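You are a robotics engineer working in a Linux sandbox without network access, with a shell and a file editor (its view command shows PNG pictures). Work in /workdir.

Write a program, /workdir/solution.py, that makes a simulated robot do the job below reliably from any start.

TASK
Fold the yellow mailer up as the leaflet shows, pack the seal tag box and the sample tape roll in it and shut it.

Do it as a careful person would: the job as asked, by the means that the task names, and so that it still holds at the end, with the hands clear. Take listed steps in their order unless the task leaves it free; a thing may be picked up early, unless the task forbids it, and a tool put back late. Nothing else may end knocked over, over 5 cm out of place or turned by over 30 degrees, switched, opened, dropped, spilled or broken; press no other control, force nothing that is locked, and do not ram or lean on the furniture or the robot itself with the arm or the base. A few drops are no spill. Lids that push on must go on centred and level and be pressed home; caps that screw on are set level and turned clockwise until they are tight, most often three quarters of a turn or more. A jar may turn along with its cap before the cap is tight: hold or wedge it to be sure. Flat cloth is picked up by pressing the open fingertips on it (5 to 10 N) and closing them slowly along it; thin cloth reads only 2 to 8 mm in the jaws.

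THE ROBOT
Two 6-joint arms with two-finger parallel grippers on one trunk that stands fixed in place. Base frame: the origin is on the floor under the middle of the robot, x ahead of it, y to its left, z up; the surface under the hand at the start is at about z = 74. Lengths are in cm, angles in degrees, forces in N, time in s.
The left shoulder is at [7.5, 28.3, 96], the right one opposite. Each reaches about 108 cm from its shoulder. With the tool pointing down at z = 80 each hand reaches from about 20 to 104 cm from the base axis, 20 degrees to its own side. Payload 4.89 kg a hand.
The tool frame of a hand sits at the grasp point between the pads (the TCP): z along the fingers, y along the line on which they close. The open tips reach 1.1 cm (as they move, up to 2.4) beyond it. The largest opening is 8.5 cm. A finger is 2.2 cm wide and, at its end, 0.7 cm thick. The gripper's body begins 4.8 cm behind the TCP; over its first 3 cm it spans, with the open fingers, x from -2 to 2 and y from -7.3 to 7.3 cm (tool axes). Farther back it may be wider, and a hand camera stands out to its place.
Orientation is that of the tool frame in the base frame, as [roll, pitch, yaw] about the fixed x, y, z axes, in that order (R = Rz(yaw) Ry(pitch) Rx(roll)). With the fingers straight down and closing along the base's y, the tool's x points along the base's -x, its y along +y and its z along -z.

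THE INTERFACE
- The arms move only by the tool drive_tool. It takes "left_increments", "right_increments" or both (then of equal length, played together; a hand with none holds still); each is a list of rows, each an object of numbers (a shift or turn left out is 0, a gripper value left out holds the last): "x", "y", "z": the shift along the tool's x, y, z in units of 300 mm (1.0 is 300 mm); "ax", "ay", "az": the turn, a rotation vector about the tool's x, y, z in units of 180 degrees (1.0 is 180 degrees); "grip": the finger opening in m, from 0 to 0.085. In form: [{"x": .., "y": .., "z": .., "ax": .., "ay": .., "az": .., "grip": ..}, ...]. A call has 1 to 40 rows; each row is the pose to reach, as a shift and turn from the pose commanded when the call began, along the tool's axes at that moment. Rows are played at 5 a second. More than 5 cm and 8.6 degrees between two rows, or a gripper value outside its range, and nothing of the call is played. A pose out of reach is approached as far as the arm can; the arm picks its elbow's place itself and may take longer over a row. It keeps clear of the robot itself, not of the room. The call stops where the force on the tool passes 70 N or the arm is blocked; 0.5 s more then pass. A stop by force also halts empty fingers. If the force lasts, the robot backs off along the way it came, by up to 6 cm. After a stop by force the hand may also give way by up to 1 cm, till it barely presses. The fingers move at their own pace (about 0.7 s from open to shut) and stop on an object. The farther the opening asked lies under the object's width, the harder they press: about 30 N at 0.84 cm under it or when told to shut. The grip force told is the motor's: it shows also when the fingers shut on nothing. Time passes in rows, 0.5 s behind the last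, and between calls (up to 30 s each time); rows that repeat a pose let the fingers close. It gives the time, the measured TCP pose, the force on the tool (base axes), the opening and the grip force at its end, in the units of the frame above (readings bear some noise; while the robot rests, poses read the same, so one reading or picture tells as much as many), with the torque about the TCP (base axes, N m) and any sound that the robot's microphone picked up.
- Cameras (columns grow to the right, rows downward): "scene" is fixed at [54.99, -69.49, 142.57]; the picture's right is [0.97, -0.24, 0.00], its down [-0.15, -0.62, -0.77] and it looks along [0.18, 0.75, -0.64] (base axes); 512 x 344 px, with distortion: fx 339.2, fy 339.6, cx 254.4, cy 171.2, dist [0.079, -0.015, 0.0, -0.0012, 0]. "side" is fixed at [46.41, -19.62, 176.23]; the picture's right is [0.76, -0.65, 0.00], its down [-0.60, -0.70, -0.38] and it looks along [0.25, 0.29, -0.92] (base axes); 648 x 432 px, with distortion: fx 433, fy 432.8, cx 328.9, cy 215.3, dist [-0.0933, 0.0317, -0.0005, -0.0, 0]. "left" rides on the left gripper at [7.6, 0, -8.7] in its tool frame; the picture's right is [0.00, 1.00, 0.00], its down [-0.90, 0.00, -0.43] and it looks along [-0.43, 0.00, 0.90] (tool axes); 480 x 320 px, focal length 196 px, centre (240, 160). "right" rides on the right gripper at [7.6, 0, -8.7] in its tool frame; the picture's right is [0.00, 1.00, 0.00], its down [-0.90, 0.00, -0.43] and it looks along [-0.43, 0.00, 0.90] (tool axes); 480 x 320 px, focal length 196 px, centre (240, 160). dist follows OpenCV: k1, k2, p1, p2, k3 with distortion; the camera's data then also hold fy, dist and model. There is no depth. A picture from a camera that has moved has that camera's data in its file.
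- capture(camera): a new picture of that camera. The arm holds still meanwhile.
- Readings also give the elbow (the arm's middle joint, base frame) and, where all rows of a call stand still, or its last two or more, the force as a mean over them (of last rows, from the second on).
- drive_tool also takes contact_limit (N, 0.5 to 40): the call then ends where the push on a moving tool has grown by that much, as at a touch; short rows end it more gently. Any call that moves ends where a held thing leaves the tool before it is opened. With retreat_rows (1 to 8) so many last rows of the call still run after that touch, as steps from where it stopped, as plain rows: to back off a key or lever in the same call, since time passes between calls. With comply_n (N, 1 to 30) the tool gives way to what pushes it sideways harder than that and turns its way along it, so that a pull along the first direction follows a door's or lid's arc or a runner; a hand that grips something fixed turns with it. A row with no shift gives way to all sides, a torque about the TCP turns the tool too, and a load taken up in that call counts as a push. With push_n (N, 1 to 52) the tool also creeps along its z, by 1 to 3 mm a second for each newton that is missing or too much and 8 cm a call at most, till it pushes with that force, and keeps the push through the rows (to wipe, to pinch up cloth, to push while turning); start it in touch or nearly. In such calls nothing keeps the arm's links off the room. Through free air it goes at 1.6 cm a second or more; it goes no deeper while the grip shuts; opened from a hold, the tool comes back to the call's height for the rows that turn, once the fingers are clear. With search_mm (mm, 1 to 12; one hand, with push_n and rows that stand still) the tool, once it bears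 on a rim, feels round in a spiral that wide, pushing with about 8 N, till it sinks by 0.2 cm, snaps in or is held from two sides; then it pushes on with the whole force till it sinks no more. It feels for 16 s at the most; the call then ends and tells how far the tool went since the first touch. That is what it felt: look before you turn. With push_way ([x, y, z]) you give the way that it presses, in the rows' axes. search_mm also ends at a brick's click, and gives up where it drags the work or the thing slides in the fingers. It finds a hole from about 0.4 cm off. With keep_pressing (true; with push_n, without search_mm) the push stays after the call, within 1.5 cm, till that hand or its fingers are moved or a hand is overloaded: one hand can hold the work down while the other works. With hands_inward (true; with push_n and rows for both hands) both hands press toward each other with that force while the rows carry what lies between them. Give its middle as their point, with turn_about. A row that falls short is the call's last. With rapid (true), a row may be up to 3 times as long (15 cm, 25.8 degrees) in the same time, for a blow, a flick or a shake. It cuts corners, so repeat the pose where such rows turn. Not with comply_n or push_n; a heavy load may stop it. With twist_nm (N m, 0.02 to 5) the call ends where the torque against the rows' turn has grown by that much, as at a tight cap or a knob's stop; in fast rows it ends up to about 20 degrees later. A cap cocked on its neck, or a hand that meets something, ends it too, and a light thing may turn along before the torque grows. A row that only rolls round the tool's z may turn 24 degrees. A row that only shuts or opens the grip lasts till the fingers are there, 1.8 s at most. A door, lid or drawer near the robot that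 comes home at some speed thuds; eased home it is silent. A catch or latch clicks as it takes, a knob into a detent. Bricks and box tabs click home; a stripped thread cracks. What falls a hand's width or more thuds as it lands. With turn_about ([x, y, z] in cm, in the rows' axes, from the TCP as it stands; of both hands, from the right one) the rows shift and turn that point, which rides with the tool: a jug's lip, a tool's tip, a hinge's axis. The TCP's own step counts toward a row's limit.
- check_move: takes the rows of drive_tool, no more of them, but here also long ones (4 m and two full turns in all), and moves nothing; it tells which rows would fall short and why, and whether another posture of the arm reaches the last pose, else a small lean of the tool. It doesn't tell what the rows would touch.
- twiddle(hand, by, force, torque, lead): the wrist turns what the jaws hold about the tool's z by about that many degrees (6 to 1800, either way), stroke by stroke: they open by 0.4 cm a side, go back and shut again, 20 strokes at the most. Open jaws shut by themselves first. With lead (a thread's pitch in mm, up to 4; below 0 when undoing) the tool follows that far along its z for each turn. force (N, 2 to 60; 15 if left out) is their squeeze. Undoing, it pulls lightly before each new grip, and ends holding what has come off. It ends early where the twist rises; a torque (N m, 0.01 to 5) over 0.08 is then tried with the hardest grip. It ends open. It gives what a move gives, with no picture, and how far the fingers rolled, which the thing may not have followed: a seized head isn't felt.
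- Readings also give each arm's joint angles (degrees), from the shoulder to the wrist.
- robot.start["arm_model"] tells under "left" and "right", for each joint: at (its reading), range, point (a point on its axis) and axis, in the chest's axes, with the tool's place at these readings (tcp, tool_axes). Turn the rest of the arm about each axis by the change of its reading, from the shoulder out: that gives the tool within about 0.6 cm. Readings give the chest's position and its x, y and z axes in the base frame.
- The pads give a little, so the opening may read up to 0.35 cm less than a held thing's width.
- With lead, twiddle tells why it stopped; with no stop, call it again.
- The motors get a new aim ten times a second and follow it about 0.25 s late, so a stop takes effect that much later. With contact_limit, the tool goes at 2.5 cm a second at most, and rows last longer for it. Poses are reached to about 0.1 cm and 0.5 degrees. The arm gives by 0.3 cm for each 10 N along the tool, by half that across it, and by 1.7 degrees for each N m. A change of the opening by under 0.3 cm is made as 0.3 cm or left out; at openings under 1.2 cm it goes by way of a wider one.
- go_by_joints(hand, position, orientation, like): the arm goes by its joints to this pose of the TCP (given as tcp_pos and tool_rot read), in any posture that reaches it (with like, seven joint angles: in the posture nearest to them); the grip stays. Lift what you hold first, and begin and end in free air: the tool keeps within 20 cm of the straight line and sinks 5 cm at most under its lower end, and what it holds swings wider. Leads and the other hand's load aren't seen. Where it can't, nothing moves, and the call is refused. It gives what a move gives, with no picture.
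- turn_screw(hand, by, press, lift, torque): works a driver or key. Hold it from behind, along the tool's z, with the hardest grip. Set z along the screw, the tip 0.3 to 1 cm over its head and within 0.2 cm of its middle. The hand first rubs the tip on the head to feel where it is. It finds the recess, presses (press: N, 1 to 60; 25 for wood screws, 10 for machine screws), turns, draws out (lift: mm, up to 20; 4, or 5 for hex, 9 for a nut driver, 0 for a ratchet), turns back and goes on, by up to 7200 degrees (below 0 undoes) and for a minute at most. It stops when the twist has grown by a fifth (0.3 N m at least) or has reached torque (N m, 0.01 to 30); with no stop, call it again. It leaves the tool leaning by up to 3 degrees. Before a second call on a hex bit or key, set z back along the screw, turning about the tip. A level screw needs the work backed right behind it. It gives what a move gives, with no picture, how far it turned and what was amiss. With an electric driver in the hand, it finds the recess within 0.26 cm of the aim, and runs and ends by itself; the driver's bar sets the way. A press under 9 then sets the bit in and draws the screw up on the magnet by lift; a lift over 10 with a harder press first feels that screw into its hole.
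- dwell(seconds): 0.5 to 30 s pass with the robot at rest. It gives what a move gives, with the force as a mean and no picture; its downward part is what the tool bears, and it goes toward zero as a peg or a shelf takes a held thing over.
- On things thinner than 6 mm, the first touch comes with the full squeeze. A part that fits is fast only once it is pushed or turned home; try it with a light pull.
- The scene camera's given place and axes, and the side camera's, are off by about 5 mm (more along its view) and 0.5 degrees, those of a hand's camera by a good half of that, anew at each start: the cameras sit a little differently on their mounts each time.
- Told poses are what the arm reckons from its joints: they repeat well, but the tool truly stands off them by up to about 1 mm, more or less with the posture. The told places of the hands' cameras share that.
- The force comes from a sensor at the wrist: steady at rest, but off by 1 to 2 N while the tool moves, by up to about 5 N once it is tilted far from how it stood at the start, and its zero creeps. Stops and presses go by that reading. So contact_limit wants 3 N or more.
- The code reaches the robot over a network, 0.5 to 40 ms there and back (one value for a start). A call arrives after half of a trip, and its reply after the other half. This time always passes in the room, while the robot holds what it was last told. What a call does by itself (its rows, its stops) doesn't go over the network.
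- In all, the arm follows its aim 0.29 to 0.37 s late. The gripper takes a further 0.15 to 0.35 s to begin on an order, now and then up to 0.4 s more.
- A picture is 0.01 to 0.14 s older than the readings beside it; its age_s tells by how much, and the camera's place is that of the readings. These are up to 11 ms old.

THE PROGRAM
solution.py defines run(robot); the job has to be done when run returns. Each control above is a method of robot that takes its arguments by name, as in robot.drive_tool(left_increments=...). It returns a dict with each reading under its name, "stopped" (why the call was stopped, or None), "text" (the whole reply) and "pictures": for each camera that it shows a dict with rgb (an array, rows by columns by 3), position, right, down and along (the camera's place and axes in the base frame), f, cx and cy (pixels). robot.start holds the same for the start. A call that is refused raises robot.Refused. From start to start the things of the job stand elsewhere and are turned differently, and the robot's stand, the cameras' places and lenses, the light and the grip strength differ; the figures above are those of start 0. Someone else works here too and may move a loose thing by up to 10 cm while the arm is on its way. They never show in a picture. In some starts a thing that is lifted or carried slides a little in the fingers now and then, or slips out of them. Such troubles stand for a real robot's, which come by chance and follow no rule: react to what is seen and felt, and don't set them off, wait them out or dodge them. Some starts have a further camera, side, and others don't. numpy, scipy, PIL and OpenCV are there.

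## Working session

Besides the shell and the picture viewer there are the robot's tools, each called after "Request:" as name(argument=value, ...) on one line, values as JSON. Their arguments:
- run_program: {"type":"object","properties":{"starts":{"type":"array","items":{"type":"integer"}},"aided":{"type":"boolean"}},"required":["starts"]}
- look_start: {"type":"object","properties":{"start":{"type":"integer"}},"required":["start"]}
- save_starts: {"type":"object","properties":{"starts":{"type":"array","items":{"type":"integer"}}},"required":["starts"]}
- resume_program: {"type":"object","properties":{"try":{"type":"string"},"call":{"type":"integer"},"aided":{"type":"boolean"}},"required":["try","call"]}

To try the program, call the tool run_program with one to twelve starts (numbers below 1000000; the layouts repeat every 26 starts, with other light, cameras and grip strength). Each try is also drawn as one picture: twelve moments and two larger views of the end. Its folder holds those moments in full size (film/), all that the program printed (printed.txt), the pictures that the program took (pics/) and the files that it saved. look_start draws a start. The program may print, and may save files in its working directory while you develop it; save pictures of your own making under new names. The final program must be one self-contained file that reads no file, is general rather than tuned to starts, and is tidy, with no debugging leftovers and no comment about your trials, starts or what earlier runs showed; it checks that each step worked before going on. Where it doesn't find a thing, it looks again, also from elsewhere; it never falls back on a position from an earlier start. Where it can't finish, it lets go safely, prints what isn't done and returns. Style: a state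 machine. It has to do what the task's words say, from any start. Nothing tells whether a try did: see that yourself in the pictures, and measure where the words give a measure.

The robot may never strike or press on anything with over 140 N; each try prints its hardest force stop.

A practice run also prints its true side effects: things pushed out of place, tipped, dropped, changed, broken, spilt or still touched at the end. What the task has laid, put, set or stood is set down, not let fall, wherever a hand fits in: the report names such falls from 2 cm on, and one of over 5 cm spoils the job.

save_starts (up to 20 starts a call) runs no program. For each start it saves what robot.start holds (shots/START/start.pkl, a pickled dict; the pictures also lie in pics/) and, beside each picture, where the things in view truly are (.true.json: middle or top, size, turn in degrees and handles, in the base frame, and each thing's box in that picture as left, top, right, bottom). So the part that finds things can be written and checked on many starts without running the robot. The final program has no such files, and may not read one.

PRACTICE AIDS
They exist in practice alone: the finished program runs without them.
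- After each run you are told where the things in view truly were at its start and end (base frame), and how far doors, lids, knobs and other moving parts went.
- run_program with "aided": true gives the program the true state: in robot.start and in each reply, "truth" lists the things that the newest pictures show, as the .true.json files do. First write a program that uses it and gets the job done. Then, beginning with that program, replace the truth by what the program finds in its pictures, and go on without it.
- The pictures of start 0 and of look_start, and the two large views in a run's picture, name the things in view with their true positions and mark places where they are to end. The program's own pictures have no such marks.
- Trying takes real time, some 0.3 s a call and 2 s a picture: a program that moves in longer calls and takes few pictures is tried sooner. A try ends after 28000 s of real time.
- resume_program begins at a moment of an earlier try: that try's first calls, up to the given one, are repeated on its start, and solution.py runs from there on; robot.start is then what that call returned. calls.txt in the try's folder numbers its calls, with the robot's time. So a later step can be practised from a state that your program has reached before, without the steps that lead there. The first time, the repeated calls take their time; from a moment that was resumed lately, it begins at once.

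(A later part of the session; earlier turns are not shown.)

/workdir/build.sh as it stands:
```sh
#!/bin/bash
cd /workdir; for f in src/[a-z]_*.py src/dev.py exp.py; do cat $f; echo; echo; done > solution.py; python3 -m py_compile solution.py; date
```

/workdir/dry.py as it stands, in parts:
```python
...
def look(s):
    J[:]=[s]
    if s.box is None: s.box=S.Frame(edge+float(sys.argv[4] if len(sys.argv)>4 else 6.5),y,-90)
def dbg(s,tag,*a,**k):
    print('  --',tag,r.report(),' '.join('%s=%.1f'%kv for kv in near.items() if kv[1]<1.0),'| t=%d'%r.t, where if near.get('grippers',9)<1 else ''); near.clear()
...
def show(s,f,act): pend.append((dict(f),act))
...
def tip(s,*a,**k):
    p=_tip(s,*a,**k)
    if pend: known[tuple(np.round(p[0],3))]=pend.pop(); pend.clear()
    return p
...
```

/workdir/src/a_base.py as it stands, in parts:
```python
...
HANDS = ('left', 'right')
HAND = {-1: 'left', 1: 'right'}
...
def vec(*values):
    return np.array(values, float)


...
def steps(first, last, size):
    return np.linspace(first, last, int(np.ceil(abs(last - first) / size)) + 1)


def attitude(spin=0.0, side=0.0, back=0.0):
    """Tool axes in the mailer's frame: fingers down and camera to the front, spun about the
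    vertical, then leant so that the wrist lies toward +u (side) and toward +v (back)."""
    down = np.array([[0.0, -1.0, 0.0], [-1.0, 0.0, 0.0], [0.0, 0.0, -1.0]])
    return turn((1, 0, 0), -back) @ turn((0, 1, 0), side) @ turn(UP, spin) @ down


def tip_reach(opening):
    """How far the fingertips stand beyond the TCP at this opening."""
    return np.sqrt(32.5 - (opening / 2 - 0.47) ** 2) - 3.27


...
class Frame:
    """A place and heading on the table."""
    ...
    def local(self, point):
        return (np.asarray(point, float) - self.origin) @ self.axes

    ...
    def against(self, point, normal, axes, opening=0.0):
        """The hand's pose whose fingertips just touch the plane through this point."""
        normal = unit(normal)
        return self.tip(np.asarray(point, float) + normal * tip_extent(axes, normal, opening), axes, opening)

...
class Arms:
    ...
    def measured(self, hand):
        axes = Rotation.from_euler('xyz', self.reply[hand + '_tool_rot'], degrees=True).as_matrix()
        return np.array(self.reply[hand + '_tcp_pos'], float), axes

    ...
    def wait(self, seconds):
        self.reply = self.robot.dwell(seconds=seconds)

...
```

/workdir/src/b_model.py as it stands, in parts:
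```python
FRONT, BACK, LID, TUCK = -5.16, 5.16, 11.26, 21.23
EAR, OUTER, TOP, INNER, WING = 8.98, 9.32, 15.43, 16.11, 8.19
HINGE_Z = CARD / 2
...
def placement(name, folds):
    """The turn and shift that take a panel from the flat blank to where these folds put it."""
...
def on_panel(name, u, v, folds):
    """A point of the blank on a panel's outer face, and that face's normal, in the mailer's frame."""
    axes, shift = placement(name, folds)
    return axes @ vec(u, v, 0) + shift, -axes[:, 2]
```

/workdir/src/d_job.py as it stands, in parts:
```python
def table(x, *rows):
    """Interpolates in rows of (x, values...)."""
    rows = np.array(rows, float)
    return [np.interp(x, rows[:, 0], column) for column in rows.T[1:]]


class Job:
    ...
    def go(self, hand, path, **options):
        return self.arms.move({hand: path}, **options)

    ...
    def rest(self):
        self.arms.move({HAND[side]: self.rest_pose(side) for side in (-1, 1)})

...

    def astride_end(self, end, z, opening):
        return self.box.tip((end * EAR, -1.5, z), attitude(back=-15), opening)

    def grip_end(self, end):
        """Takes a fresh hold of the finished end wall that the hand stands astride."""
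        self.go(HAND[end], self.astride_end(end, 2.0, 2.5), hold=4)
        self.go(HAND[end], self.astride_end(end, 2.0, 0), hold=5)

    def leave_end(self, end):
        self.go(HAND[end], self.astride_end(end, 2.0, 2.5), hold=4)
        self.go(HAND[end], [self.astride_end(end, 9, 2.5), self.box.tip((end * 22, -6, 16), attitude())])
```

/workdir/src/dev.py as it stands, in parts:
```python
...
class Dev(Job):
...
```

```bash
cd /workdir
tail -3 runs/030_start17/calls.txt; python3 - <<'E'
s=open('/workdir/src/d_job.py').read()
a=s.index("    def astride_end(self, end, z, opening):")
s=s[:a]+'''    def astride_end(self, end, z, opening):
        return self.box.tip((end * EAR, -1.5, z), attitude(back=-15), opening)

    def holding_end(self, end, rise, opening):
        return self.box.tip((end * EAR, -1.6 - 0.4 * rise, 3.2 + rise), attitude(back=-25), opening)

    def take_end(self, end):
        """Holds the mailer by a finished end wall."""
        self.go(HAND[end], [self.holding_end(end, rise, 3.4) for rise in (10, 5, 0)], step=3)
        self.go(HAND[end], self.holding_end(end, 0, 0), hold=5)

    def leave_end(self, end):
        self.go(HAND[end], self.holding_end(end, 0, 2.6), hold=3)
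        self.go(HAND[end], [self.holding_end(end, 5, 2.6), self.box.tip((end * 24, -8, 16), attitude(back=-10))], step=3)

    def fold_wing(self, end):
        box, hand = self.box, HAND[end]
        wing = hand + ' wing'

        def push(angle, gap=0.0):
            lid = table(angle, (0, 0), (25, 8), (90, 0), (160, -6))[0]
            point, normal = on_panel(wing, end * 12.3, 16.6, {'back': 89, 'lid': lid, wing: angle})
            self.show({'lid': lid, wing: angle}, wing)
            lean = table(angle, (0, 18), (90, -5), (160, -28))[0]
            return box.against(point + gap * normal, normal, attitude(side=55 * end, back=lean))
        self.go(hand, [box.tip((end * 22, 2, 14), attitude(side=45 * end)),
                       box.tip((end * 18, 9, 13), attitude(side=55 * end, back=18)), push(-10, 1.0)])
        self.go(hand, [push(a) for a in steps(-10, 162, 12)], step=1.0, hold=8)
        self.dbg('wing over')
        self.go(hand, [push(a, 0.3) for a in steps(162, 85, 15)] + [box.tip((end * 15, -2, 12), attitude(side=55 * end))], step=2)
        self.folds[wing] = 88
        self.go(hand, box.tip((end * 22, -6, 16), attitude(side=15 * end)))
        self.dbg('wing')

    def crease_tuck(self):
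        box = self.box

        def grip(tuck, opening, out=0.0):
            lid = -15 * min(1, tuck / 100)
            axes, shift = placement('tuck', {'back': 89, 'lid': lid, 'tuck': tuck})
            self.show({'lid': lid, 'tuck': tuck}, 'tuck')
            return box.tip(axes @ vec(4, TUCK + 2.0 + out, HINGE_Z) + shift, attitude(spin=90, back=1 - lid - tuck), opening)
        self.go('right', [box.tip((16, -2, 26), attitude(spin=45)), grip(0, 5, 6), grip(0, 5)], step=3)
        self.go('right', grip(0, 0), hold=6)
        self.dbg('tuck held %.2f' % self.arms.opening('right'))
        self.go('right', [grip(a, 0) for a in steps(0, 108, 6)], swing=6, hold=3)
        self.dbg('tuck over')
        self.go('right', [grip(a, 0) for a in steps(108, 58, 7)])
        self.go('right', grip(58, 3), hold=3)
        self.go('right', grip(58, 3, 6), step=2)
        self.folds['tuck'] = 56
        self.dbg('tuck')

    def astride_lid(self, lid, tuck, reach, rise=0.0):
        """The right hand's pose with one fingertip on the tuck and the other as high on the lid."""
        folds = {'back': 89, 'lid': lid, 'tuck': tuck}
        front = on_panel('tuck', 0, TUCK + reach, folds)[0]
        hinge, corner = (on_panel('lid', 0, v, folds)[0] for v in (LID, TUCK))
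        back = np.interp(front[2], (hinge[2], corner[2]), (hinge[1], corner[1]))
        self.show({'lid': lid, 'tuck': tuck}, 'tuck lid')
        opening = max(back - front[1], 4.2)
        return self.box.tip((0, front[1] + opening / 2, front[2] + rise), attitude(spin=90), opening)

    def shut_lid(self):
        box = self.box
        self.go('right', [box.tip((6, -2, 27), attitude(spin=90, back=-20), 4), self.astride_lid(0, 56, 3.8, 4)])
        self.go('right', [self.astride_lid(*s) for s in ((0, 56, 3.8), (4, 75, 3.8), (9, 92, 3.8), (15, 108, 3.8))], step=0.7, hold=2)
        self.dbg('astride')
        self.leave_end(-1)
        self.go('right', [self.astride_lid(a, 112, 3.4) for a in steps(20, 50, 5)], step=0.7, hold=2)
        self.dbg('lid 50', ('side', 'scene', 'left'))
        self.go('right', [self.astride_lid(a, 112, 3.2) for a in steps(50, 62, 4)], step=0.4, hold=2)
        self.dbg('lid 62', ('side', 'scene', 'left'))
        self.go('right', [box.tip((0, -2.0, z), attitude(spin=90), 7.4) for z in (7.6, 7.0)], step=0.3, hold=2)
        self.dbg('lid in', ('side', 'scene', 'left'))
        self.go('right', box.tip((0, -2.0, 6.2), attitude(spin=90), 7.4), step=0.2, hold=2)
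        self.dbg('lid down', ('side', 'scene', 'left'))
        self.go('right', box.tip((0, -2.0, 16), attitude(spin=90), 7.4), step=1)
        self.dbg('lid free', ('side', 'scene', 'left'))
'''
open('/workdir/src/d_job.py','w').write(s)
E
cat > exp.py <<'E'
def run(robot):
    j=Dev(robot); j.look(); a=j.arms
    j.folds.update({'front':91,'back':89}); j.folds.update({f'{h} {w}':90 for h in HANDS for w in ('front ear','back ear','outer','top','inner')})
    if not hasattr(robot,'capture'): j.rest()
    j.take_end(-1); j.dbg('held %.2f'%a.opening('left'))
    for k in (-0.5,-1.0,-1.5):
        j.go('left',j.holding_end(-1,k,0),step=.2,hold=2); j.dbg('down')
    j.go('left',j.holding_end(-1,-1,2.6),hold=3); j.go('left',j.holding_end(-1,0,2.6)); j.go('left',j.holding_end(-1,0,0),hold=5)
    j.fold_wing(1); j.leave_end(-1); j.take_end(1); j.fold_wing(-1); j.leave_end(1); j.take_end(-1); j.look()
    j.crease_tuck(); j.shut_lid(); j.rest(); j.look()
E
./build.sh; python3 dry.py 17 58.3 2.4 10.4
```

```text
225 338.8 s capture
226 338.8 s capture
227 338.8 s capture
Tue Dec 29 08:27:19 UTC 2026
  -- held 0.00  Lpad:front=0.8 Lbody:front=0.5 Lpad:left_front_ear=0.0 Lbody:left_front_ear=0.6 Lpad:left_outer=0.1 Lbody:left_outer=0.3 Lpad:left_top=0.0 Lbody:left_top=0.5 Lpad:left_inner=0.1 Lbody:left_inner=0.3 | t=5 
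  -- down  Lpad:front=0.8 Lbody:front=0.0 Lpad:left_front_ear=0.0 Lbody:left_front_ear=0.6 Lpad:left_back_ear=0.9 Lpad:left_outer=0.1 Lbody:left_outer=0.3 Lpad:left_top=0.0 Lbody:left_top=0.5 Lpad:left_inner=0.1 Lbody:left_inner=0.3 | t=7 
  -- down  Lbody:front=0.0 Lpad:left_front_ear=0.0 Lbody:left_front_ear=0.6 Lpad:left_back_ear=0.7 Lpad:left_outer=0.1 Lbody:left_outer=0.3 Lpad:left_top=0.0 Lbody:left_top=0.5 Lpad:left_inner=0.1 Lbody:left_inner=0.3 | t=8 
  -- down  Lbody:front=0.0 Lpad:left_front_ear=0.0 Lbody:left_front_ear=0.6 Lpad:left_back_ear=0.5 Lpad:left_outer=0.1 Lbody:left_outer=0.3 Lpad:left_top=0.2 Lbody:left_top=0.5 Lpad:left_inner=0.1 Lbody:left_inner=0.3 | t=10 
  -- wing over  Lpad:front=0.8 Lbody:front=0.0 Lpad:left_front_ear=0.0 Lbody:left_front_ear=0.6 Lpad:left_outer=0.1 Lbody:left_outer=0.3 Lpad:left_top=0.0 Lbody:left_top=0.5 Lpad:left_inner=0.1 Lbody:left_inner=0.3 | t=22 
  -- wing  Lpad:front=0.8 Lbody:front=0.5 Lpad:left_front_ear=0.0 Lbody:left_front_ear=0.6 Lpad:left_outer=0.1 Lbody:left_outer=0.3 Lpad:left_top=0.0 Lbody:left_top=0.5 Lpad:left_inner=0.1 Lbody:left_inner=0.3 | t=26 
  -- wing over  Lpad:front=0.8 Lbody:front=0.5 Lpad:left_outer=0.8 Lpad:left_top=1.0 Lpad:left_inner=0.8 Rpad:front=0.8 Rbody:front=0.5 Rpad:right_front_ear=0.0 Rbody:right_front_ear=0.6 Rpad:right_outer=0.1 Rbody:right_outer=0.3 Rpad:right_top=0.0 Rbody:right_top=0.5 Rpad:right_inner=0.1 Rbody:right_inner=0.3 | t=42 
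  -- wing  Rpad:front=0.8 Rbody:front=0.5 Rpad:right_front_ear=0.0 Rbody:right_front_ear=0.6 Rpad:right_outer=0.1 Rbody:right_outer=0.3 Rpad:right_top=0.0 Rbody:right_top=0.5 Rpad:right_inner=0.1 Rbody:right_inner=0.3 | t=46 
  -- tuck held 0.00  Lpad:front=0.8 Lbody:front=0.5 Lpad:left_front_ear=0.0 Lbody:left_front_ear=0.6 Lpad:left_outer=0.1 Lbody:left_outer=0.3 Lpad:left_top=0.0 Lbody:left_top=0.5 Lpad:left_inner=0.1 Lbody:left_inner=0.3 Rpad:front=0.8 Rbody:front=0.5 Rpad:right_outer=0.8 Rpad:right_top=1.0 Rpad:right_inner=0.8 Rbody:tuck=0.6 | t=59 
  -- tuck over hands=2.2 Rtable=0.4 Lpad:front=0.8 Lbody:front=0.5 Lpad:left_front_ear=0.0 Lbody:left_front_ear=0.6 Lpad:left_outer=0.1 Lbody:left_outer=0.3 Lpad:left_top=0.0 Lbody:left_top=0.5 Lpad:left_inner=0.1 Lbody:left_inner=0.3 Rbody:tuck=0.6 | t=64 
  -- tuck hands=2.2 Rtable=0.4 Lpad:front=0.8 Lbody:front=0.5 Lpad:left_front_ear=0.0 Lbody:left_front_ear=0.6 Lpad:left_outer=0.1 Lbody:left_outer=0.3 Lpad:left_top=0.0 Lbody:left_top=0.5 Lpad:left_inner=0.1 Lbody:left_inner=0.3 Rbody:tuck=0.6 | t=69 
  -- astride  Lpad:front=0.8 Lbody:front=0.5 Lpad:left_front_ear=0.0 Lbody:left_front_ear=0.6 Lpad:left_outer=0.1 Lbody:left_outer=0.3 Lpad:left_top=0.0 Lbody:left_top=0.5 Lpad:left_inner=0.1 Lbody:left_inner=0.3 Lbody:tuck=0.0 | t=75 
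  -- lid 50  Lpad:front=0.8 Lbody:front=0.5 Lpad:left_outer=0.8 Lpad:left_top=1.0 Lpad:left_inner=0.8 | t=82 
  -- lid 62   | t=84 
  -- lid in  Rpad:front=0.8 | t=86 
  -- lid down  Rpad:front=0.5 | t=88 
  -- lid free  Rpad:front=1.0 | t=91 
 t 93.9
```

```bash
cd /workdir && python3 - <<'E'
s=open('/workdir/src/d_job.py').read()
s=s.replace("        self.leave_end(-1)\n        self.go('right', [self.astride_lid(a, 112, 3.4)","        self.go('right', [self.astride_lid(a, 112, 3.4)")
open('/workdir/src/d_job.py','w').write(s)
E
cat > exp.py <<'E'
def run(robot):
    j=Dev(robot); j.look(); a=j.arms
    j.folds.update({'front':91,'back':89}); j.folds.update({f'{h} {w}':90 for h in HANDS for w in ('front ear','back ear','outer','top','inner')})
    if not hasattr(robot,'capture'): j.rest()
    j.go('left',[j.astride_end(-1,z,3) for z in (12,3)]); j.go('left',j.astride_end(-1,3,0),hold=5); j.dbg('held %.2f'%a.opening('left'))
    for z in (2.4,1.9,1.4):
        j.go('left',j.astride_end(-1,z,0),step=.2,hold=2); j.dbg('down')
    j.go('left',j.astride_end(-1,2,2.6),hold=3); j.go('left',j.holding_end(-1,0,2.6)); j.go('left',j.holding_end(-1,0,0),hold=5)
    j.box=Frame(58.3+7.5,j.box.y,-90); j.go('left',j.holding_end(-1,0,0),step=1)
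    j.fold_wing(1); j.leave_end(-1); j.take_end(1); j.fold_wing(-1); j.leave_end(1); j.take_end(-1); j.look()
    j.crease_tuck(); j.leave_end(-1); j.shut_lid(); j.rest(); j.look()
E
./build.sh; python3 dry.py 17 58.3 2.4 10.4 | sed -E 's/[LR](pad|body):(left|right)_(outer|top|inner|front_ear)=[0-9.]+ //g' | tail -9
```

```text
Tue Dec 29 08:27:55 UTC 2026
  -- tuck over hands=2.2 Lpad:front=0.8 Lbody:front=0.5 Rbody:tuck=0.6 | t=65 
  -- tuck hands=2.2 Lpad:front=0.8 Lbody:front=0.5 Rbody:tuck=0.6 | t=70 
  -- astride  Lpad:front=0.8 Lbody:front=0.5 | t=79 
  -- lid 50   | t=82 
  -- lid 62   | t=85 
  -- lid in  Rpad:front=0.8 | t=87 
  -- lid down  Rpad:front=0.5 | t=89 
  -- lid free  Rpad:front=1.0 | t=91 
 t 94.80000000000001
```

Request:
resume_program(try="030_start17", call=223, aided=true)

```text
start 17: the program ran to its end; ended at 444 s after 92 calls; force stops 0; side effects: none; picture: runs/031_start17/film.png
truly, at the start (base frame, cm): yellow mailer middle [73.3, 2.7, 74.1], turned -93.0 degrees; seal tag box middle [83.5, 32.9, 74.8], turned -37.0 degrees; yellow mailer inside top [73.7, 2.7, 74.3], turned -93.0 degrees; sample tape roll middle [74.7, -29.5, 74.9], turned -14.0 degrees; yellow mailer right front ear middle [64.7, -8.2, 74.1], turned to -0.0 degrees (shut 90.0, open 0.0); yellow mailer right inner wall middle [72.4, -16.4, 74.1], turned to -0.0 degrees (shut 90.0, open 0.0); yellow mailer right wall top middle [72.6, -13.1, 74.1], turned to -0.0 degrees (shut 90.0, open 0.0); yellow mailer right outer wall middle [72.7, -9.7, 74.1], turned to -0.0 degrees (shut 90.0, open 0.0); yellow mailer left inner wall middle [74.2, 21.7, 74.1], turned to -0.0 degrees (shut 90.0, open 0.0); yellow mailer front wall middle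 [65.1, 3.1, 74.1], turned to 0.0 degrees (shut 90.0, open 0.0); yellow mailer left front ear middle [65.8, 14.3, 74.1], turned to -0.0 degrees (shut 90.0, open 0.0); yellow mailer left wall top middle [74.0, 18.4, 74.1], turned to -0.0 degrees (shut 90.0, open 0.0); yellow mailer left outer wall middle [73.9, 15.1, 74.1], turned to -0.0 degrees (shut 90.0, open 0.0); yellow mailer right back ear middle [80.8, -8.9, 74.1], turned to 0.0 degrees (shut 90.0, open 0.0); yellow mailer left back ear middle [81.9, 13.5, 74.1], turned to 0.0 degrees (shut 90.0, open 0.0); yellow mailer back wall middle [81.5, 2.3, 74.1], turned to -0.0 degrees (shut 90.0, open 0.0)
truly, at the end (base frame, cm): yellow mailer middle [66.5, 2.5, 74.1], turned -90.0 degrees; seal tag box middle [83.5, 32.9, 74.8], turned -37.0 degrees; yellow mailer inside top [66.9, 2.5, 74.3], turned -90.0 degrees; sample tape roll middle [74.7, -29.5, 74.9], turned -14.0 degrees; yellow mailer right lid wing middle [66.4, -5.8, 82.0], turned to 88.0 degrees (shut 90.0, open 0.0); yellow mailer left lid wing middle [66.3, 10.7, 82.0], turned to 88.0 degrees (shut 90.0, open 0.0); yellow mailer right wall top middle [66.5, -6.6, 80.3], turned to 76.0 degrees (shut 90.0, open 0.0); yellow mailer left wall top middle [66.5, 11.5, 80.3], turned to 82.1 degrees (shut 90.0, open 0.0); yellow mailer right outer wall middle [66.5, -6.9, 77.2], turned to 89.7 degrees (shut 90.0, open 0.0); yellow mailer left outer wall middle [66.5, 11.8, 77.2], turned to 89.6 degrees (shut 90.0, open 0.0); yellow mailer tuck flap middle [61.6, 2.4, 86.2], turned to 59.3 degrees (shut 90.0, open 0.0); yellow mailer lid middle [67.9, 2.5, 83.6], turned to 46.0 degrees (shut 90.0, open 0.0); yellow mailer front wall middle [61.4, 2.4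, 77.2], turned to 90.5 degrees (shut 90.0, open 0.0); yellow mailer back wall middle [71.6, 2.5, 77.2], turned to 91.2 degrees (shut 90.0, open 0.0)
truly, parts that move: yellow mailer right front ear turns from 90 (shut) to 0 (open) degrees: -0 at the start, -0 to -0 on the way, -0 at the end; yellow mailer right inner wall turns from 90 (shut) to 0 (open) degrees: -0 at the start, -0 to 103.4 on the way, 103.1 at the end; yellow mailer right wall top turns from 90 (shut) to 0 (open) degrees: -0 at the start, -0 to 79.1 on the way, 76 at the end; yellow mailer right outer wall turns from 90 (shut) to 0 (open) degrees: -0 at the start, -0 to 90.3 on the way, 89.7 at the end; yellow mailer left inner wall turns from 90 (shut) to 0 (open) degrees: -0 at the start, -0 to 109.2 on the way, 97.1 at the end; yellow mailer front wall turns from 90 (shut) to 0 (open) degrees: 0 at the start, 0 to 91.2 on the way, 90.5 at the end; yellow mailer left front ear turns from 90 (shut) to 0 (open) degrees: -0 at the start, -0 to 90 on the way, 89.5 at the end; yellow mailer left wall top turns from 90 (shut) to 0 (open) degrees: -0 at the start, -0 to 98.4 on the way, 82.1 at the end
5] R [-0.5 -0.5  0.4] 
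  down d[-0.04  0.06] 0.1 t0 bw=89 fw=91 lid=1 liw=104 low=90 lwt=76 riw=102 rlw=9 row=90 rwt=77 tf=1 L [-2.7 -5.5 21.2] R [-0.7 -0.5  0.3] 
   # heard: click
  down d[-0.04  0.06] 0.1 t0 bw=89 fw=91 lid=1 liw=98 low=90 lwt=82 riw=102 rlw=9 row=90 rwt=77 tf=1 L [-3.6 -7.5 31. ] R [-0.8 -0.4  0.2] 
  wing over d[-0.12  0.18] 1.2 t1 bw=89 fw=91 lid=-4 liw=98 low=90 lwt=82 riw=102 rlw=160 row=90 rwt=77 tf=1 L [-1.4  1.3  1.5] R [-6.  -3.7  0. ] 
  wing d[-0.08  0.08] 0.6 t0 bw=89 fw=91 lid=-2 liw=98 low=90 lwt=82 riw=102 rlw=87 row=90 rwt=77 tf=1 L [-0.3 -0.4  1. ] R [-2.  -0.9  0.7] 
  wing over d[0.   0.26] -0.4 t1 bw=89 fw=91 lid=-4 liw=97 llw=160 low=90 lwt=82 riw=103 rlw=87 row=90 rwt=77 tf=1 L [-2.2 -1.1  0.1] R [-0.4 -1.8  1.7] 
  wing d[-0.04  0.14] 0.2 t0 bw=89 fw=91 lid=-2 liw=97 llw=88 low=90 lwt=82 riw=103 rlw=87 row=90 rwt=77 tf=1 L [0.1 0.1 0.2] R [-1.1 -2.7  1.4] 
LOOK 65.94 2.42 -89.8  bw=89 fw=91 lid=-1 liw=98 llw=88 low=90 lwt=82 riw=103 rlw=87 row=90 rwt=76 tf=1
  tuck held 0.31 d[0.02 0.02] 0.0 t0 bw=89 fw=90 lid=-1 liw=98 llw=88 low=90 lwt=82 riw=103 rlw=87 row=90 rwt=76 L [-0.4 -0.8  1.4] R [-0.4 -0.2  0.2] 
  tuck over d[0.02 0.12] 0.7 t0 bw=86 fw=90 lid=-8 liw=98 llw=88 low=90 lwt=82 riw=103 rlw=87 row=90 rwt=76 tf=104 L [2.4 2.5 2.1] R [-10.5  -6.9   2.5] 
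  tuck d[-0.02  0.08] 0.4 t0 bw=89 fw=90 lid=-1 liw=98 llw=88 low=90 lwt=82 riw=103 rlw=87 row=90 rwt=76 tf=54 L [-0.6 -0.2  1.3] R [-2.7 -4.1  1.5] 
  astride d[-0.04  0.12] 0.1 t0 bw=91 fw=90 lid=15 liw=97 llw=88 low=90 lwt=82 riw=103 rlw=87 row=90 rwt=76 tf=107 L [-0.3 -0.2  0.7] R [ 0.4 -0.4  4.9] 
  lid 50 d[-0.04  0.2 ] 0.1 t0 bw=91 fw=90 lid=42 liw=97 llw=88 low=90 lwt=82 riw=103 rlw=88 row=90 rwt=76 tf=112 L [-0.2 -0.1  0.8] R [ 0.6 -2.2  9.3] 
  lid 62 d[-0.02  0.4 ] 0.1 t0 bw=91 fw=90 lid=56 liw=97 llw=88 low=90 lwt=82 riw=103 rlw=88 row=90 rwt=76 tf=111 L [-0.5  0.   0.7] R [ 0.1 -0.4  6.7] 
  lid in d[-0.06  0.54] -0.2 t0 bw=91 fw=90 lid=76 liw=97 llw=89 low=90 lwt=82 riw=103 rlw=89 row=90 rwt=76 tf=64 L [-0.2 -0.1  0.4] R [-1.4  0.5  5.5] 
  lid down d[-0.06  0.54] -0.2 t0 bw=91 fw=90 lid=85 liw=97 llw=89 low=90 lwt=82 riw=103 rlw=89 row=90 rwt=76 tf=59 L [-0.1 -0.2  0.4] R [-0.9  1.3  8.2] 
  lid free d[-0.04  0.58] -0.1 t0 bw=91 fw=90 lid=46 liw=97 llw=88 low=90 lwt=82 riw=103 rlw=88 row=90 rwt=76 tf=59 L [-0.3 -0.1  0.7] R [-1.  -0.4  0. ] 
LOOK 66.52 2.46 -89.9  bw=91 fw=90 lid=46 liw=97 llw=88 low=90 lwt=82 riw=103 rlw=88 row=90 rwt=76 tf=59
```

```bash
cd /workdir
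tail -28 runs/031_start17/calls.txt | tr '\n' ';'; cd runs/031_start17/pics; ls *.png | tail -16 | tr '\n' ' '
```

```text
288 426.8 s drive_tool;289 426.8 s capture;290 426.8 s capture;291 430.5 s drive_tool;292 430.5 s capture;293 430.5 s capture;294 430.5 s capture;295 433.9 s drive_tool;296 433.9 s capture;297 433.9 s capture;298 433.9 s capture;299 436.3 s drive_tool;300 436.3 s capture;301 436.4 s capture;302 436.4 s capture;303 438.2 s drive_tool;304 438.2 s capture;305 438.2 s capture;306 438.3 s capture;307 440.9 s drive_tool;308 440.9 s capture;309 440.9 s capture;310 440.9 s capture;311 444.0 s drive_tool;312 444.0 s capture;313 444.0 s capture;314 444.0 s capture;315 444.1 s capture;335_side.png 336_scene.png 337_left.png 339_side.png 340_scene.png 341_left.png 343_side.png 344_scene.png 345_left.png 347_side.png 348_scene.png 349_left.png 351_side.png 352_scene.png 353_left.png 354_right.png 
```

```bash
cd /workdir && cat > exp.py <<'E'
def run(robot):
    j=Dev(robot); j.look(); a=j.arms; box=j.box; C=('side','scene','left')
    p,R=a.measured('right'); o=a.opening('right'); t=box.local(p+R[:,2]*tip_reach(o)); print(t,o)
    def at(front,z,o): return box.tip((0,front+o/2,z),attitude(spin=90),o)
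    for z in (7.8,7.3,6.9):
        j.go('right',at(-4.5,z,o),step=.3,hold=1); j.dbg('z %.1f'%z,C)
    j.go('right',at(-6.0,6.9,o+1.5),step=.3,hold=3); j.dbg('opened',C)
    for z in (6.4,6.0,5.6):
        j.go('right',at(-6.0,z,o+1.5),step=.2,hold=1); j.dbg('z %.1f'%z,C)
    j.go('right',at(-6.0,12,o+1.5),step=.5); j.dbg('free',C)
    j.go('right',[box.tip((0,-3.5,z),attitude(),0) for z in (12,9)],hold=3)
    for z in (6.5,6.0,5.6):
        j.go('right',box.tip((0,-3.5,z),attitude(),0),step=.3,hold=1); j.dbg('press %.1f'%z,C)
    j.go('right',box.tip((0,-3.5,12),attitude(),0),step=.5); j.rest(); j.look(); a.wait(20); j.look()
E
./build.sh
```

```text
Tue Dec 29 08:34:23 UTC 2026
```

Request:
resume_program(try="031_start17", call=295, aided=true)

```text
start 17: the program ran to its end; ended at 483 s after 60 calls; force stops 0; side effects: none; picture: runs/032_start17/film.png
truly, at the start (base frame, cm): yellow mailer middle [73.3, 2.7, 74.1], turned -93.0 degrees; seal tag box middle [83.5, 32.9, 74.8], turned -37.0 degrees; yellow mailer inside top [73.7, 2.7, 74.3], turned -93.0 degrees; sample tape roll middle [74.7, -29.5, 74.9], turned -14.0 degrees; yellow mailer right front ear middle [64.7, -8.2, 74.1], turned to -0.0 degrees (shut 90.0, open 0.0); yellow mailer right inner wall middle [72.4, -16.4, 74.1], turned to -0.0 degrees (shut 90.0, open 0.0); yellow mailer right wall top middle [72.6, -13.1, 74.1], turned to -0.0 degrees (shut 90.0, open 0.0); yellow mailer right outer wall middle [72.7, -9.7, 74.1], turned to -0.0 degrees (shut 90.0, open 0.0); yellow mailer left inner wall middle [74.2, 21.7, 74.1], turned to -0.0 degrees (shut 90.0, open 0.0); yellow mailer front wall middle [65.1, 3.1, 74.1], turned to 0.0 degrees (shut 90.0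, open 0.0); yellow mailer left front ear middle [65.8, 14.3, 74.1], turned to -0.0 degrees (shut 90.0, open 0.0); yellow mailer left wall top middle [74.0, 18.4, 74.1], turned to -0.0 degrees (shut 90.0, open 0.0); yellow mailer left outer wall middle [73.9, 15.1, 74.1], turned to -0.0 degrees (shut 90.0, open 0.0); yellow mailer right back ear middle [80.8, -8.9, 74.1], turned to 0.0 degrees (shut 90.0, open 0.0); yellow mailer left back ear middle [81.9, 13.5, 74.1], turned to 0.0 degrees (shut 90.0, open 0.0); yellow mailer back wall middle [81.5, 2.3, 74.1], turned to -0.0 degrees (shut 90.0, open 0.0)
truly, at the end (base frame, cm): yellow mailer middle [68.2, 1.6, 74.1], turned -101.0 degrees; seal tag box middle [83.5, 32.9, 74.8], turned -37.0 degrees; yellow mailer inside top [68.6, 1.5, 74.3], turned -101.0 degrees; sample tape roll middle [74.7, -29.5, 74.9], turned -14.0 degrees; yellow mailer right lid wing middle [66.3, -6.5, 81.3], turned to 88.2 degrees (shut 90.0, open 0.0); yellow mailer right wall top middle [66.5, -7.3, 80.3], turned to 76.0 degrees (shut 90.0, open 0.0); yellow mailer left lid wing middle [69.4, 9.8, 81.3], turned to 88.2 degrees (shut 90.0, open 0.0); yellow mailer left wall top middle [69.8, 10.4, 80.3], turned to 82.1 degrees (shut 90.0, open 0.0); yellow mailer right outer wall middle [66.5, -7.6, 77.2], turned to 89.7 degrees (shut 90.0, open 0.0); yellow mailer tuck flap middle [62.6, 2.6, 85.3], turned to 50.0 degrees (shut 90.0, open 0.0); yellow mailer left outer wall middle [69.9, 10.8, 77.2], turned to 89.6 degrees (shut 90.0, open 0.0); yellow mailer lid middle [69.1, 1.4, 83.1], turned to 53.4 degrees (shut 90.0, open 0.0); yellow mailer front wall middle [63.2, 2.5, 77.2], turned to 90.8 degrees (shut 90.0, open 0.0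); yellow mailer back wall middle [73.2, 0.6, 77.2], turned to 91.2 degrees (shut 90.0, open 0.0)
truly, parts that move: yellow mailer right front ear turns from 90 (shut) to 0 (open) degrees: -0 at the start, -0 to -0 on the way, -0 at the end; yellow mailer right inner wall turns from 90 (shut) to 0 (open) degrees: -0 at the start, -0 to 103.4 on the way, 103.1 at the end; yellow mailer right wall top turns from 90 (shut) to 0 (open) degrees: -0 at the start, -0 to 77.4 on the way, 76 at the end; yellow mailer right outer wall turns from 90 (shut) to 0 (open) degrees: -0 at the start, -0 to 90.3 on the way, 89.7 at the end; yellow mailer left inner wall turns from 90 (shut) to 0 (open) degrees: -0 at the start, -0 to 105.2 on the way, 97.1 at the end; yellow mailer front wall turns from 90 (shut) to 0 (open) degrees: 0 at the start, 0 to 91.3 on the way, 90.8 at the end; yellow mailer left front ear turns from 90 (shut) to 0 (open) degrees: -0 at the start, -0 to -0 on the way, -0 at the end; yellow mailer left wall top turns from 90 (shut) to 0 (open) degrees: -0 at the start, -0 to 82.4 on the way, 82.1 at the end
LOOK 66.34 2.44 -89.6  bw=91 fw=90 lid=56 liw=97 llw=88 low=90 lwt=82 riw=103 rlw=88 row=90 rwt=76 tf=111
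[-0.   -1.    8.23] 6.9
  z 7.8 d[0.   0.28] -0.2 t0 bw=91 fw=91 lid=59 liw=97 llw=88 low=90 lwt=82 riw=103 rlw=88 row=90 rwt=76 tf=101 L [-0.1 -0.1  0.6] R [ 0.3 -2.2  8.8] 
  z 7.3 d[0.   0.28] -0.2 t0 bw=91 fw=91 lid=60 liw=97 llw=88 low=90 lwt=82 riw=103 rlw=88 row=90 rwt=76 tf=100 L [-0.2  0.   0.3] R [ 1.4 -3.  13.9] 
  z 6.9 d[0.  0.3] 0.0 t0 bw=91 fw=91 lid=62 liw=97 llw=88 low=90 lwt=82 riw=103 rlw=88 row=90 rwt=76 tf=99 L [-0.  -0.1  0.7] R [ 2.  -4.8 17.1] 
  opened d[0.   0.42] -0.0 t0 bw=91 fw=91 lid=78 liw=97 llw=89 low=90 lwt=82 riw=103 rlw=89 row=90 rwt=76 tf=64 L [0.1 0.1 0.2] R [-0.9  0.5  4.7] 
  z 6.4 d[0.   0.42] -0.0 t0 bw=91 fw=91 lid=84 liw=97 llw=89 low=90 lwt=82 riw=103 rlw=89 row=90 rwt=76 tf=63 L [ 0.4 -0.3  0.3] R [0.9 0.6 5.8] 
  z 6.0 d[0.   0.42] -0.0 t0 bw=91 fw=91 lid=85 liw=97 llw=89 low=90 lwt=82 riw=103 rlw=89 row=90 rwt=76 tf=58 L [-0.1  0.1  0.4] R [ 0.1  2.6 10. ] 
  z 5.6 d[0.   0.42] -0.0 t0 bw=91 fw=91 lid=85 liw=97 llw=89 low=90 lwt=82 riw=103 rlw=89 row=90 rwt=76 tf=54 L [-0.  -0.1  0.4] R [ 0.2  3.8 14.1] 
  free d[0.   0.52] 0.0 t0 bw=91 fw=91 lid=51 llw=88 low=90 lwt=82 riw=103 rlw=88 row=90 rwt=76 tf=57 L [ 0.1 -0.2  0.3] R [-0.6 -0.1  0.4] 
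  press 6.5 d[0.83 1.79] -11.1 t0 bw=91 fw=91 lid=86 llw=89 low=90 lwt=82 riw=103 rlw=89 row=90 rwt=76 tf=46 L [-0.2 -0.2  0.4] R [ 1.1 -3.1 12.5] 
  press 6.0  bw=91 fw=91 lid=87 llw=89 low=90 lwt=82 riw=103 rlw=89 row=90 rwt=76 tf=37 L [-0.2  0.   0.5] R [ 2.2 -4.8 20.8] 
  press 5.6  bw=91 fw=91 lid=87 llw=89 low=90 lwt=82 riw=103 rlw=89 row=90 rwt=76 tf=29 L [-0.1  0.   0.4] R [ 3.3 -6.7 28.1] 
   STOP stopped in row 12 (right hand): the held thing left the tool; the commanded pose is now the measured one
LOOK 68.18 1.56 -100.6  bw=91 fw=91 lid=53 llw=88 low=90 lwt=82 riw=103 rlw=88 row=90 rwt=76 tf=50
LOOK 68.18 1.56 -100.6  bw=91 fw=91 lid=53 llw=88 low=90 lwt=82 rlw=88 row=90 rwt=76 tf=50
```

```bash
cd /workdir && cat > exp.py <<'E'
def run(robot):
    j=Dev(robot); j.look(); a=j.arms; box=j.box; C=('side','scene','left')
    def at(front,z,o): return box.tip((0,front+o/2,z),attitude(spin=90),o)
    for lid,t,r in ((48,120,3.0),(55,122,3.0),(61,119,3.0),(66,114,2.9),(70,110,2.6)):
        p=j.astride_lid(lid,t,r,-0.3); print(box.local(p[0]+p[1][:,2]*tip_reach(p[2])),p[2])
        j.go('right',p,step=.3,hold=1); j.dbg('lid %d'%lid,C)
    j.go('right',at(-6.0,6.8,8.2),step=.3,hold=3); j.dbg('opened',C)
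    for z in (6.4,6.0,5.6):
        j.go('right',at(-6.0,z,8.2),step=.2,hold=1); j.dbg('z %.1f'%z,C)
    j.go('right',at(-6.0,12,8.2),step=.5); j.dbg('free',C)
    j.go('right',[box.tip((0,-3.5,z),attitude(spin=90),0) for z in (14,13)],hold=3)
    for z in (6.5,6.0,5.6):
        j.go('right',box.tip((0,-3.5,z),attitude(spin=90),0),step=.4,hold=1); j.dbg('press %.1f'%z,C)
    j.go('right',box.tip((0,-3.5,12),attitude(spin=90),0),step=.5); j.rest(); j.look(); a.wait(20); j.look()
E
./build.sh
```

```text
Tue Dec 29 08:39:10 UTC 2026
```

Request:
resume_program(try="031_start17", call=291, aided=true)

```text
start 17: the program crashed; ended at 486 s after 68 calls; force stops 0; side effects: none; picture: runs/033_start17/film.png
truly, at the start (base frame, cm): yellow mailer middle [73.3, 2.7, 74.1], turned -93.0 degrees; seal tag box middle [83.5, 32.9, 74.8], turned -37.0 degrees; yellow mailer inside top [73.7, 2.7, 74.3], turned -93.0 degrees; sample tape roll middle [74.7, -29.5, 74.9], turned -14.0 degrees; yellow mailer right front ear middle [64.7, -8.2, 74.1], turned to -0.0 degrees (shut 90.0, open 0.0); yellow mailer right inner wall middle [72.4, -16.4, 74.1], turned to -0.0 degrees (shut 90.0, open 0.0); yellow mailer right wall top middle [72.6, -13.1, 74.1], turned to -0.0 degrees (shut 90.0, open 0.0); yellow mailer right outer wall middle [72.7, -9.7, 74.1], turned to -0.0 degrees (shut 90.0, open 0.0); yellow mailer left inner wall middle [74.2, 21.7, 74.1], turned to -0.0 degrees (shut 90.0, open 0.0); yellow mailer front wall middle [65.1, 3.1, 74.1], turned to 0.0 degrees (shut 90.0, open 0.0); yellow mailer left front ear middle [65.8, 14.3, 74.1], turned to -0.0 degrees (shut 90.0, open 0.0); yellow mailer left wall top middle [74.0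, 18.4, 74.1], turned to -0.0 degrees (shut 90.0, open 0.0); yellow mailer left outer wall middle [73.9, 15.1, 74.1], turned to -0.0 degrees (shut 90.0, open 0.0); yellow mailer right back ear middle [80.8, -8.9, 74.1], turned to 0.0 degrees (shut 90.0, open 0.0); yellow mailer left back ear middle [81.9, 13.5, 74.1], turned to 0.0 degrees (shut 90.0, open 0.0); yellow mailer back wall middle [81.5, 2.3, 74.1], turned to -0.0 degrees (shut 90.0, open 0.0)
truly, at the end (base frame, cm): seal tag box middle [83.5, 32.9, 74.8], turned -37.0 degrees; sample tape roll middle [74.7, -29.5, 74.9], turned -14.0 degrees; yellow mailer right wall top middle [66.1, -6.6, 80.3], turned to 76.0 degrees (shut 90.0, open 0.0); yellow mailer left wall top middle [66.1, 11.4, 80.3], turned to 82.1 degrees (shut 90.0, open 0.0); yellow mailer right outer wall middle [66.1, -7.0, 77.2], turned to 89.7 degrees (shut 90.0, open 0.0); yellow mailer right inner wall middle [66.1, -6.2, 77.4], turned to 103.1 degrees (shut 90.0, open 0.0); yellow mailer right lid wing middle [66.3, -5.8, 77.8], turned to 89.0 degrees (shut 90.0, open 0.0); yellow mailer left outer wall middle [66.1, 11.7, 77.2], turned to 89.6 degrees (shut 90.0, open 0.0); yellow mailer left lid wing middle [66.2, 10.6, 77.8], turned to 89.0 degrees (shut 90.0, open 0.0); yellow mailer left inner wall middle [66.1, 11.0, 77.4], turned to 97.1 degrees (shut 90.0, open 0.0); yellow mailer lid middle [66.1, 2.4, 80.0], turned to 91.5 degrees (shut 90.0, open 0.0); yellow mailer front wall middle [60.9, 2.4, 77.2], turned to 89.2 degrees (shut 90.0, open 0.0); yellow mailer tuck flap middle [61.2, 2.4, 77.1], turned to 88.1 degrees (shut 90.0, open 0.0); yellow mailer back wall middle [71.2, 2.4, 77.2], turned to 91.2 degrees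 (shut 90.0, open 0.0)
truly, parts that move: yellow mailer right front ear turns from 90 (shut) to 0 (open) degrees: -0 at the start, -0 to -0 on the way, -0 at the end; yellow mailer right inner wall turns from 90 (shut) to 0 (open) degrees: -0 at the start, -0 to 103.4 on the way, 103.1 at the end; yellow mailer right wall top turns from 90 (shut) to 0 (open) degrees: -0 at the start, -0 to 77.4 on the way, 76 at the end; yellow mailer right outer wall turns from 90 (shut) to 0 (open) degrees: -0 at the start, -0 to 90.3 on the way, 89.7 at the end; yellow mailer left inner wall turns from 90 (shut) to 0 (open) degrees: -0 at the start, -0 to 105.2 on the way, 97.1 at the end; yellow mailer front wall turns from 90 (shut) to 0 (open) degrees: 0 at the start, 0 to 91 on the way, 89.2 at the end; yellow mailer left front ear turns from 90 (shut) to 0 (open) degrees: -0 at the start, -0 to -0 on the way, -0 at the end; yellow mailer left wall top turns from 90 (shut) to 0 (open) degrees: -0 at the start, -0 to 82.4 on the way, 82.1 at the end
w=90 lwt=82 riw=103 rlw=88 row=90 rwt=76 tf=115 L [-0.4  0.2  0.8] R [-0.6  0.6  6.8] 
[-0.   -0.55  6.93] 7.379297838709006
  lid 70 d[0.06 0.24] -0.4 t0 bw=91 fw=90 lid=66 liw=97 llw=88 low=90 lwt=82 riw=103 rlw=88 row=90 rwt=76 tf=112 L [-0.3  0.3  0.3] R [0.1 1.2 6.6] 
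  opened d[ 0.06 -0.06] -0.4 t0 bw=91 fw=90 lid=76 liw=97 llw=89 low=90 lwt=82 riw=103 rlw=89 row=90 rwt=76 tf=101 L [-0.1  0.1  0.2] R [0.9 1.  5.5] 
  z 6.4 d[ 0.06 -0.06] -0.4 t0 bw=91 fw=90 lid=82 liw=97 llw=89 low=90 lwt=82 riw=103 rlw=89 row=90 rwt=76 tf=97 L [-0.2  0.3  0.4] R [1.1 0.3 5.8] 
  z 6.0 d[ 0.06 -0.06] -0.4 t0 bw=91 fw=89 lid=87 liw=97 llw=89 low=90 lwt=82 riw=103 rlw=89 row=90 rwt=76 tf=93 L [ 0.2 -0.   0.2] R [1.6 0.5 6.8] 
  z 5.6 d[ 0.06 -0.06] -0.4 t0 bw=91 fw=89 lid=91 liw=97 llw=89 low=90 lwt=82 riw=103 rlw=89 row=90 rwt=76 tf=88 L [-0.2  0.4  0.4] R [1.5 1.1 8.7] 
  free d[ 0.06 -0.02] -0.4 t0 bw=91 fw=89 lid=91 liw=97 llw=89 low=90 lwt=82 riw=103 rlw=89 row=90 rwt=76 tf=88 L [-0.2  0.2  0.8] R [-0.5 -0.3  0.1] 
  press 6.5 d[ 0.06 -0.02] -0.4 t0 bw=91 fw=89 lid=91 liw=97 llw=89 low=90 lwt=82 riw=103 rlw=89 row=90 rwt=76 tf=88 L [-0.2 -0.1  0.4] R [-1.1 -0.7  0.8] 
  press 6.0 d[ 0.06 -0.02] -0.4 t0 bw=91 fw=89 lid=92 liw=97 llw=89 low=90 lwt=82 riw=103 rlw=89 row=90 rwt=76 tf=88 L [-0.2  0.   0.1] R [ 0.5 -2.4  7.9] 
  press 5.6 d[ 0.06 -0.02] -0.4 t0 bw=91 fw=89 lid=92 liw=97 llw=89 low=90 lwt=82 riw=103 rlw=89 row=90 rwt=76 tf=88 L [-0.6 -0.3  0.3] R [ 1.9 -4.4 15.6] 
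LOOK 66.12 2.40 -90.0  bw=91 fw=89 lid=92 liw=97 llw=89 low=90 lwt=82 riw=103 rlw=89 row=90 rwt=76 tf=88
Traceback (most recent call last):
  File "solution.py", line 592, in run
    j.go('right',box.tip((0,-3.5,12),attitude(spin=90),0),step=.5); j.rest(); j.look(); a.wait(20); j.look()
                                                                                                    ~~~~~~^^
  File "solution.py", line 557, in look
    s.truth={}; s.note(('side','scene','left','right')); s.box=s.true_pose(); m=s.truth['yellow mailer']
                                                               ~~~~~~~~~~~^^
  File "solution.py", line 546, in true_pose
    m=s.truth['yellow mailer']; c=np.array(m['centre'][:2]); A=[];B=[]
      ~~~~~~~^^^^^^^^^^^^^^^^^
KeyError: 'yellow mailer'
```

```bash
cd /workdir
cp -r src tmp/src_033; head -12 runs/033_start17/printed.txt | cut -c1-200
```

```text
LOOK 66.14 2.46 -89.6  bw=91 fw=90 lid=42 liw=97 llw=88 low=90 lwt=82 riw=103 rlw=88 row=90 rwt=76 tf=112
[ 0.   -0.75  9.86] 4.2
  lid 48 d[-0.  -0.1] -0.0 t0 bw=91 fw=90 lid=44 llw=88 low=90 lwt=82 riw=103 rlw=88 row=90 rwt=76 tf=124 L [-0.3  0.1  0.5] R [ 0.2 -2.1  7.1] 
[-0.   -0.8   8.83] 4.718784908751223
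  lid 55 d[-0.   -0.08] -0.0 t0 bw=91 fw=90 lid=51 liw=97 llw=88 low=90 lwt=82 riw=103 rlw=88 row=90 rwt=76 tf=127 L [-0.5 -0.2  0.5] R [-0.8  0.   9.8] 
[-0.   -0.72  7.94] 5.693161128910275
  lid 61 d[0.02 0.32] -0.0 t0 bw=91 fw=90 lid=60 liw=97 llw=88 low=90 lwt=82 riw=103 rlw=88 row=90 rwt=76 tf=120 L [-0.2 -0.2  0.7] R [0.9 0.9 8.8] 
[ 0.   -0.59  7.27] 6.768028224440198
  lid 66 d[0.04 0.32] -0.1 t0 bw=91 fw=90 lid=64 liw=97 llw=88 low=90 lwt=82 riw=103 rlw=88 row=90 rwt=76 tf=115 L [-0.4  0.2  0.8] R [-0.6  0.6  6.8] 
[-0.   -0.55  6.93] 7.379297838709006
  lid 70 d[0.06 0.24] -0.4 t0 bw=91 fw=90 lid=66 liw=97 llw=88 low=90 lwt=82 riw=103 rlw=88 row=90 rwt=76 tf=112 L [-0.3  0.3  0.3] R [0.1 1.2 6.6] 
  opened d[ 0.06 -0.06] -0.4 t0 bw=91 fw=90 lid=76 liw=97 llw=89 low=90 lwt=82 riw=103 rlw=89 row=90 rwt=76 tf=101 L [-0.1  0.1  0.2] R [0.9 1.  5.5] 
```

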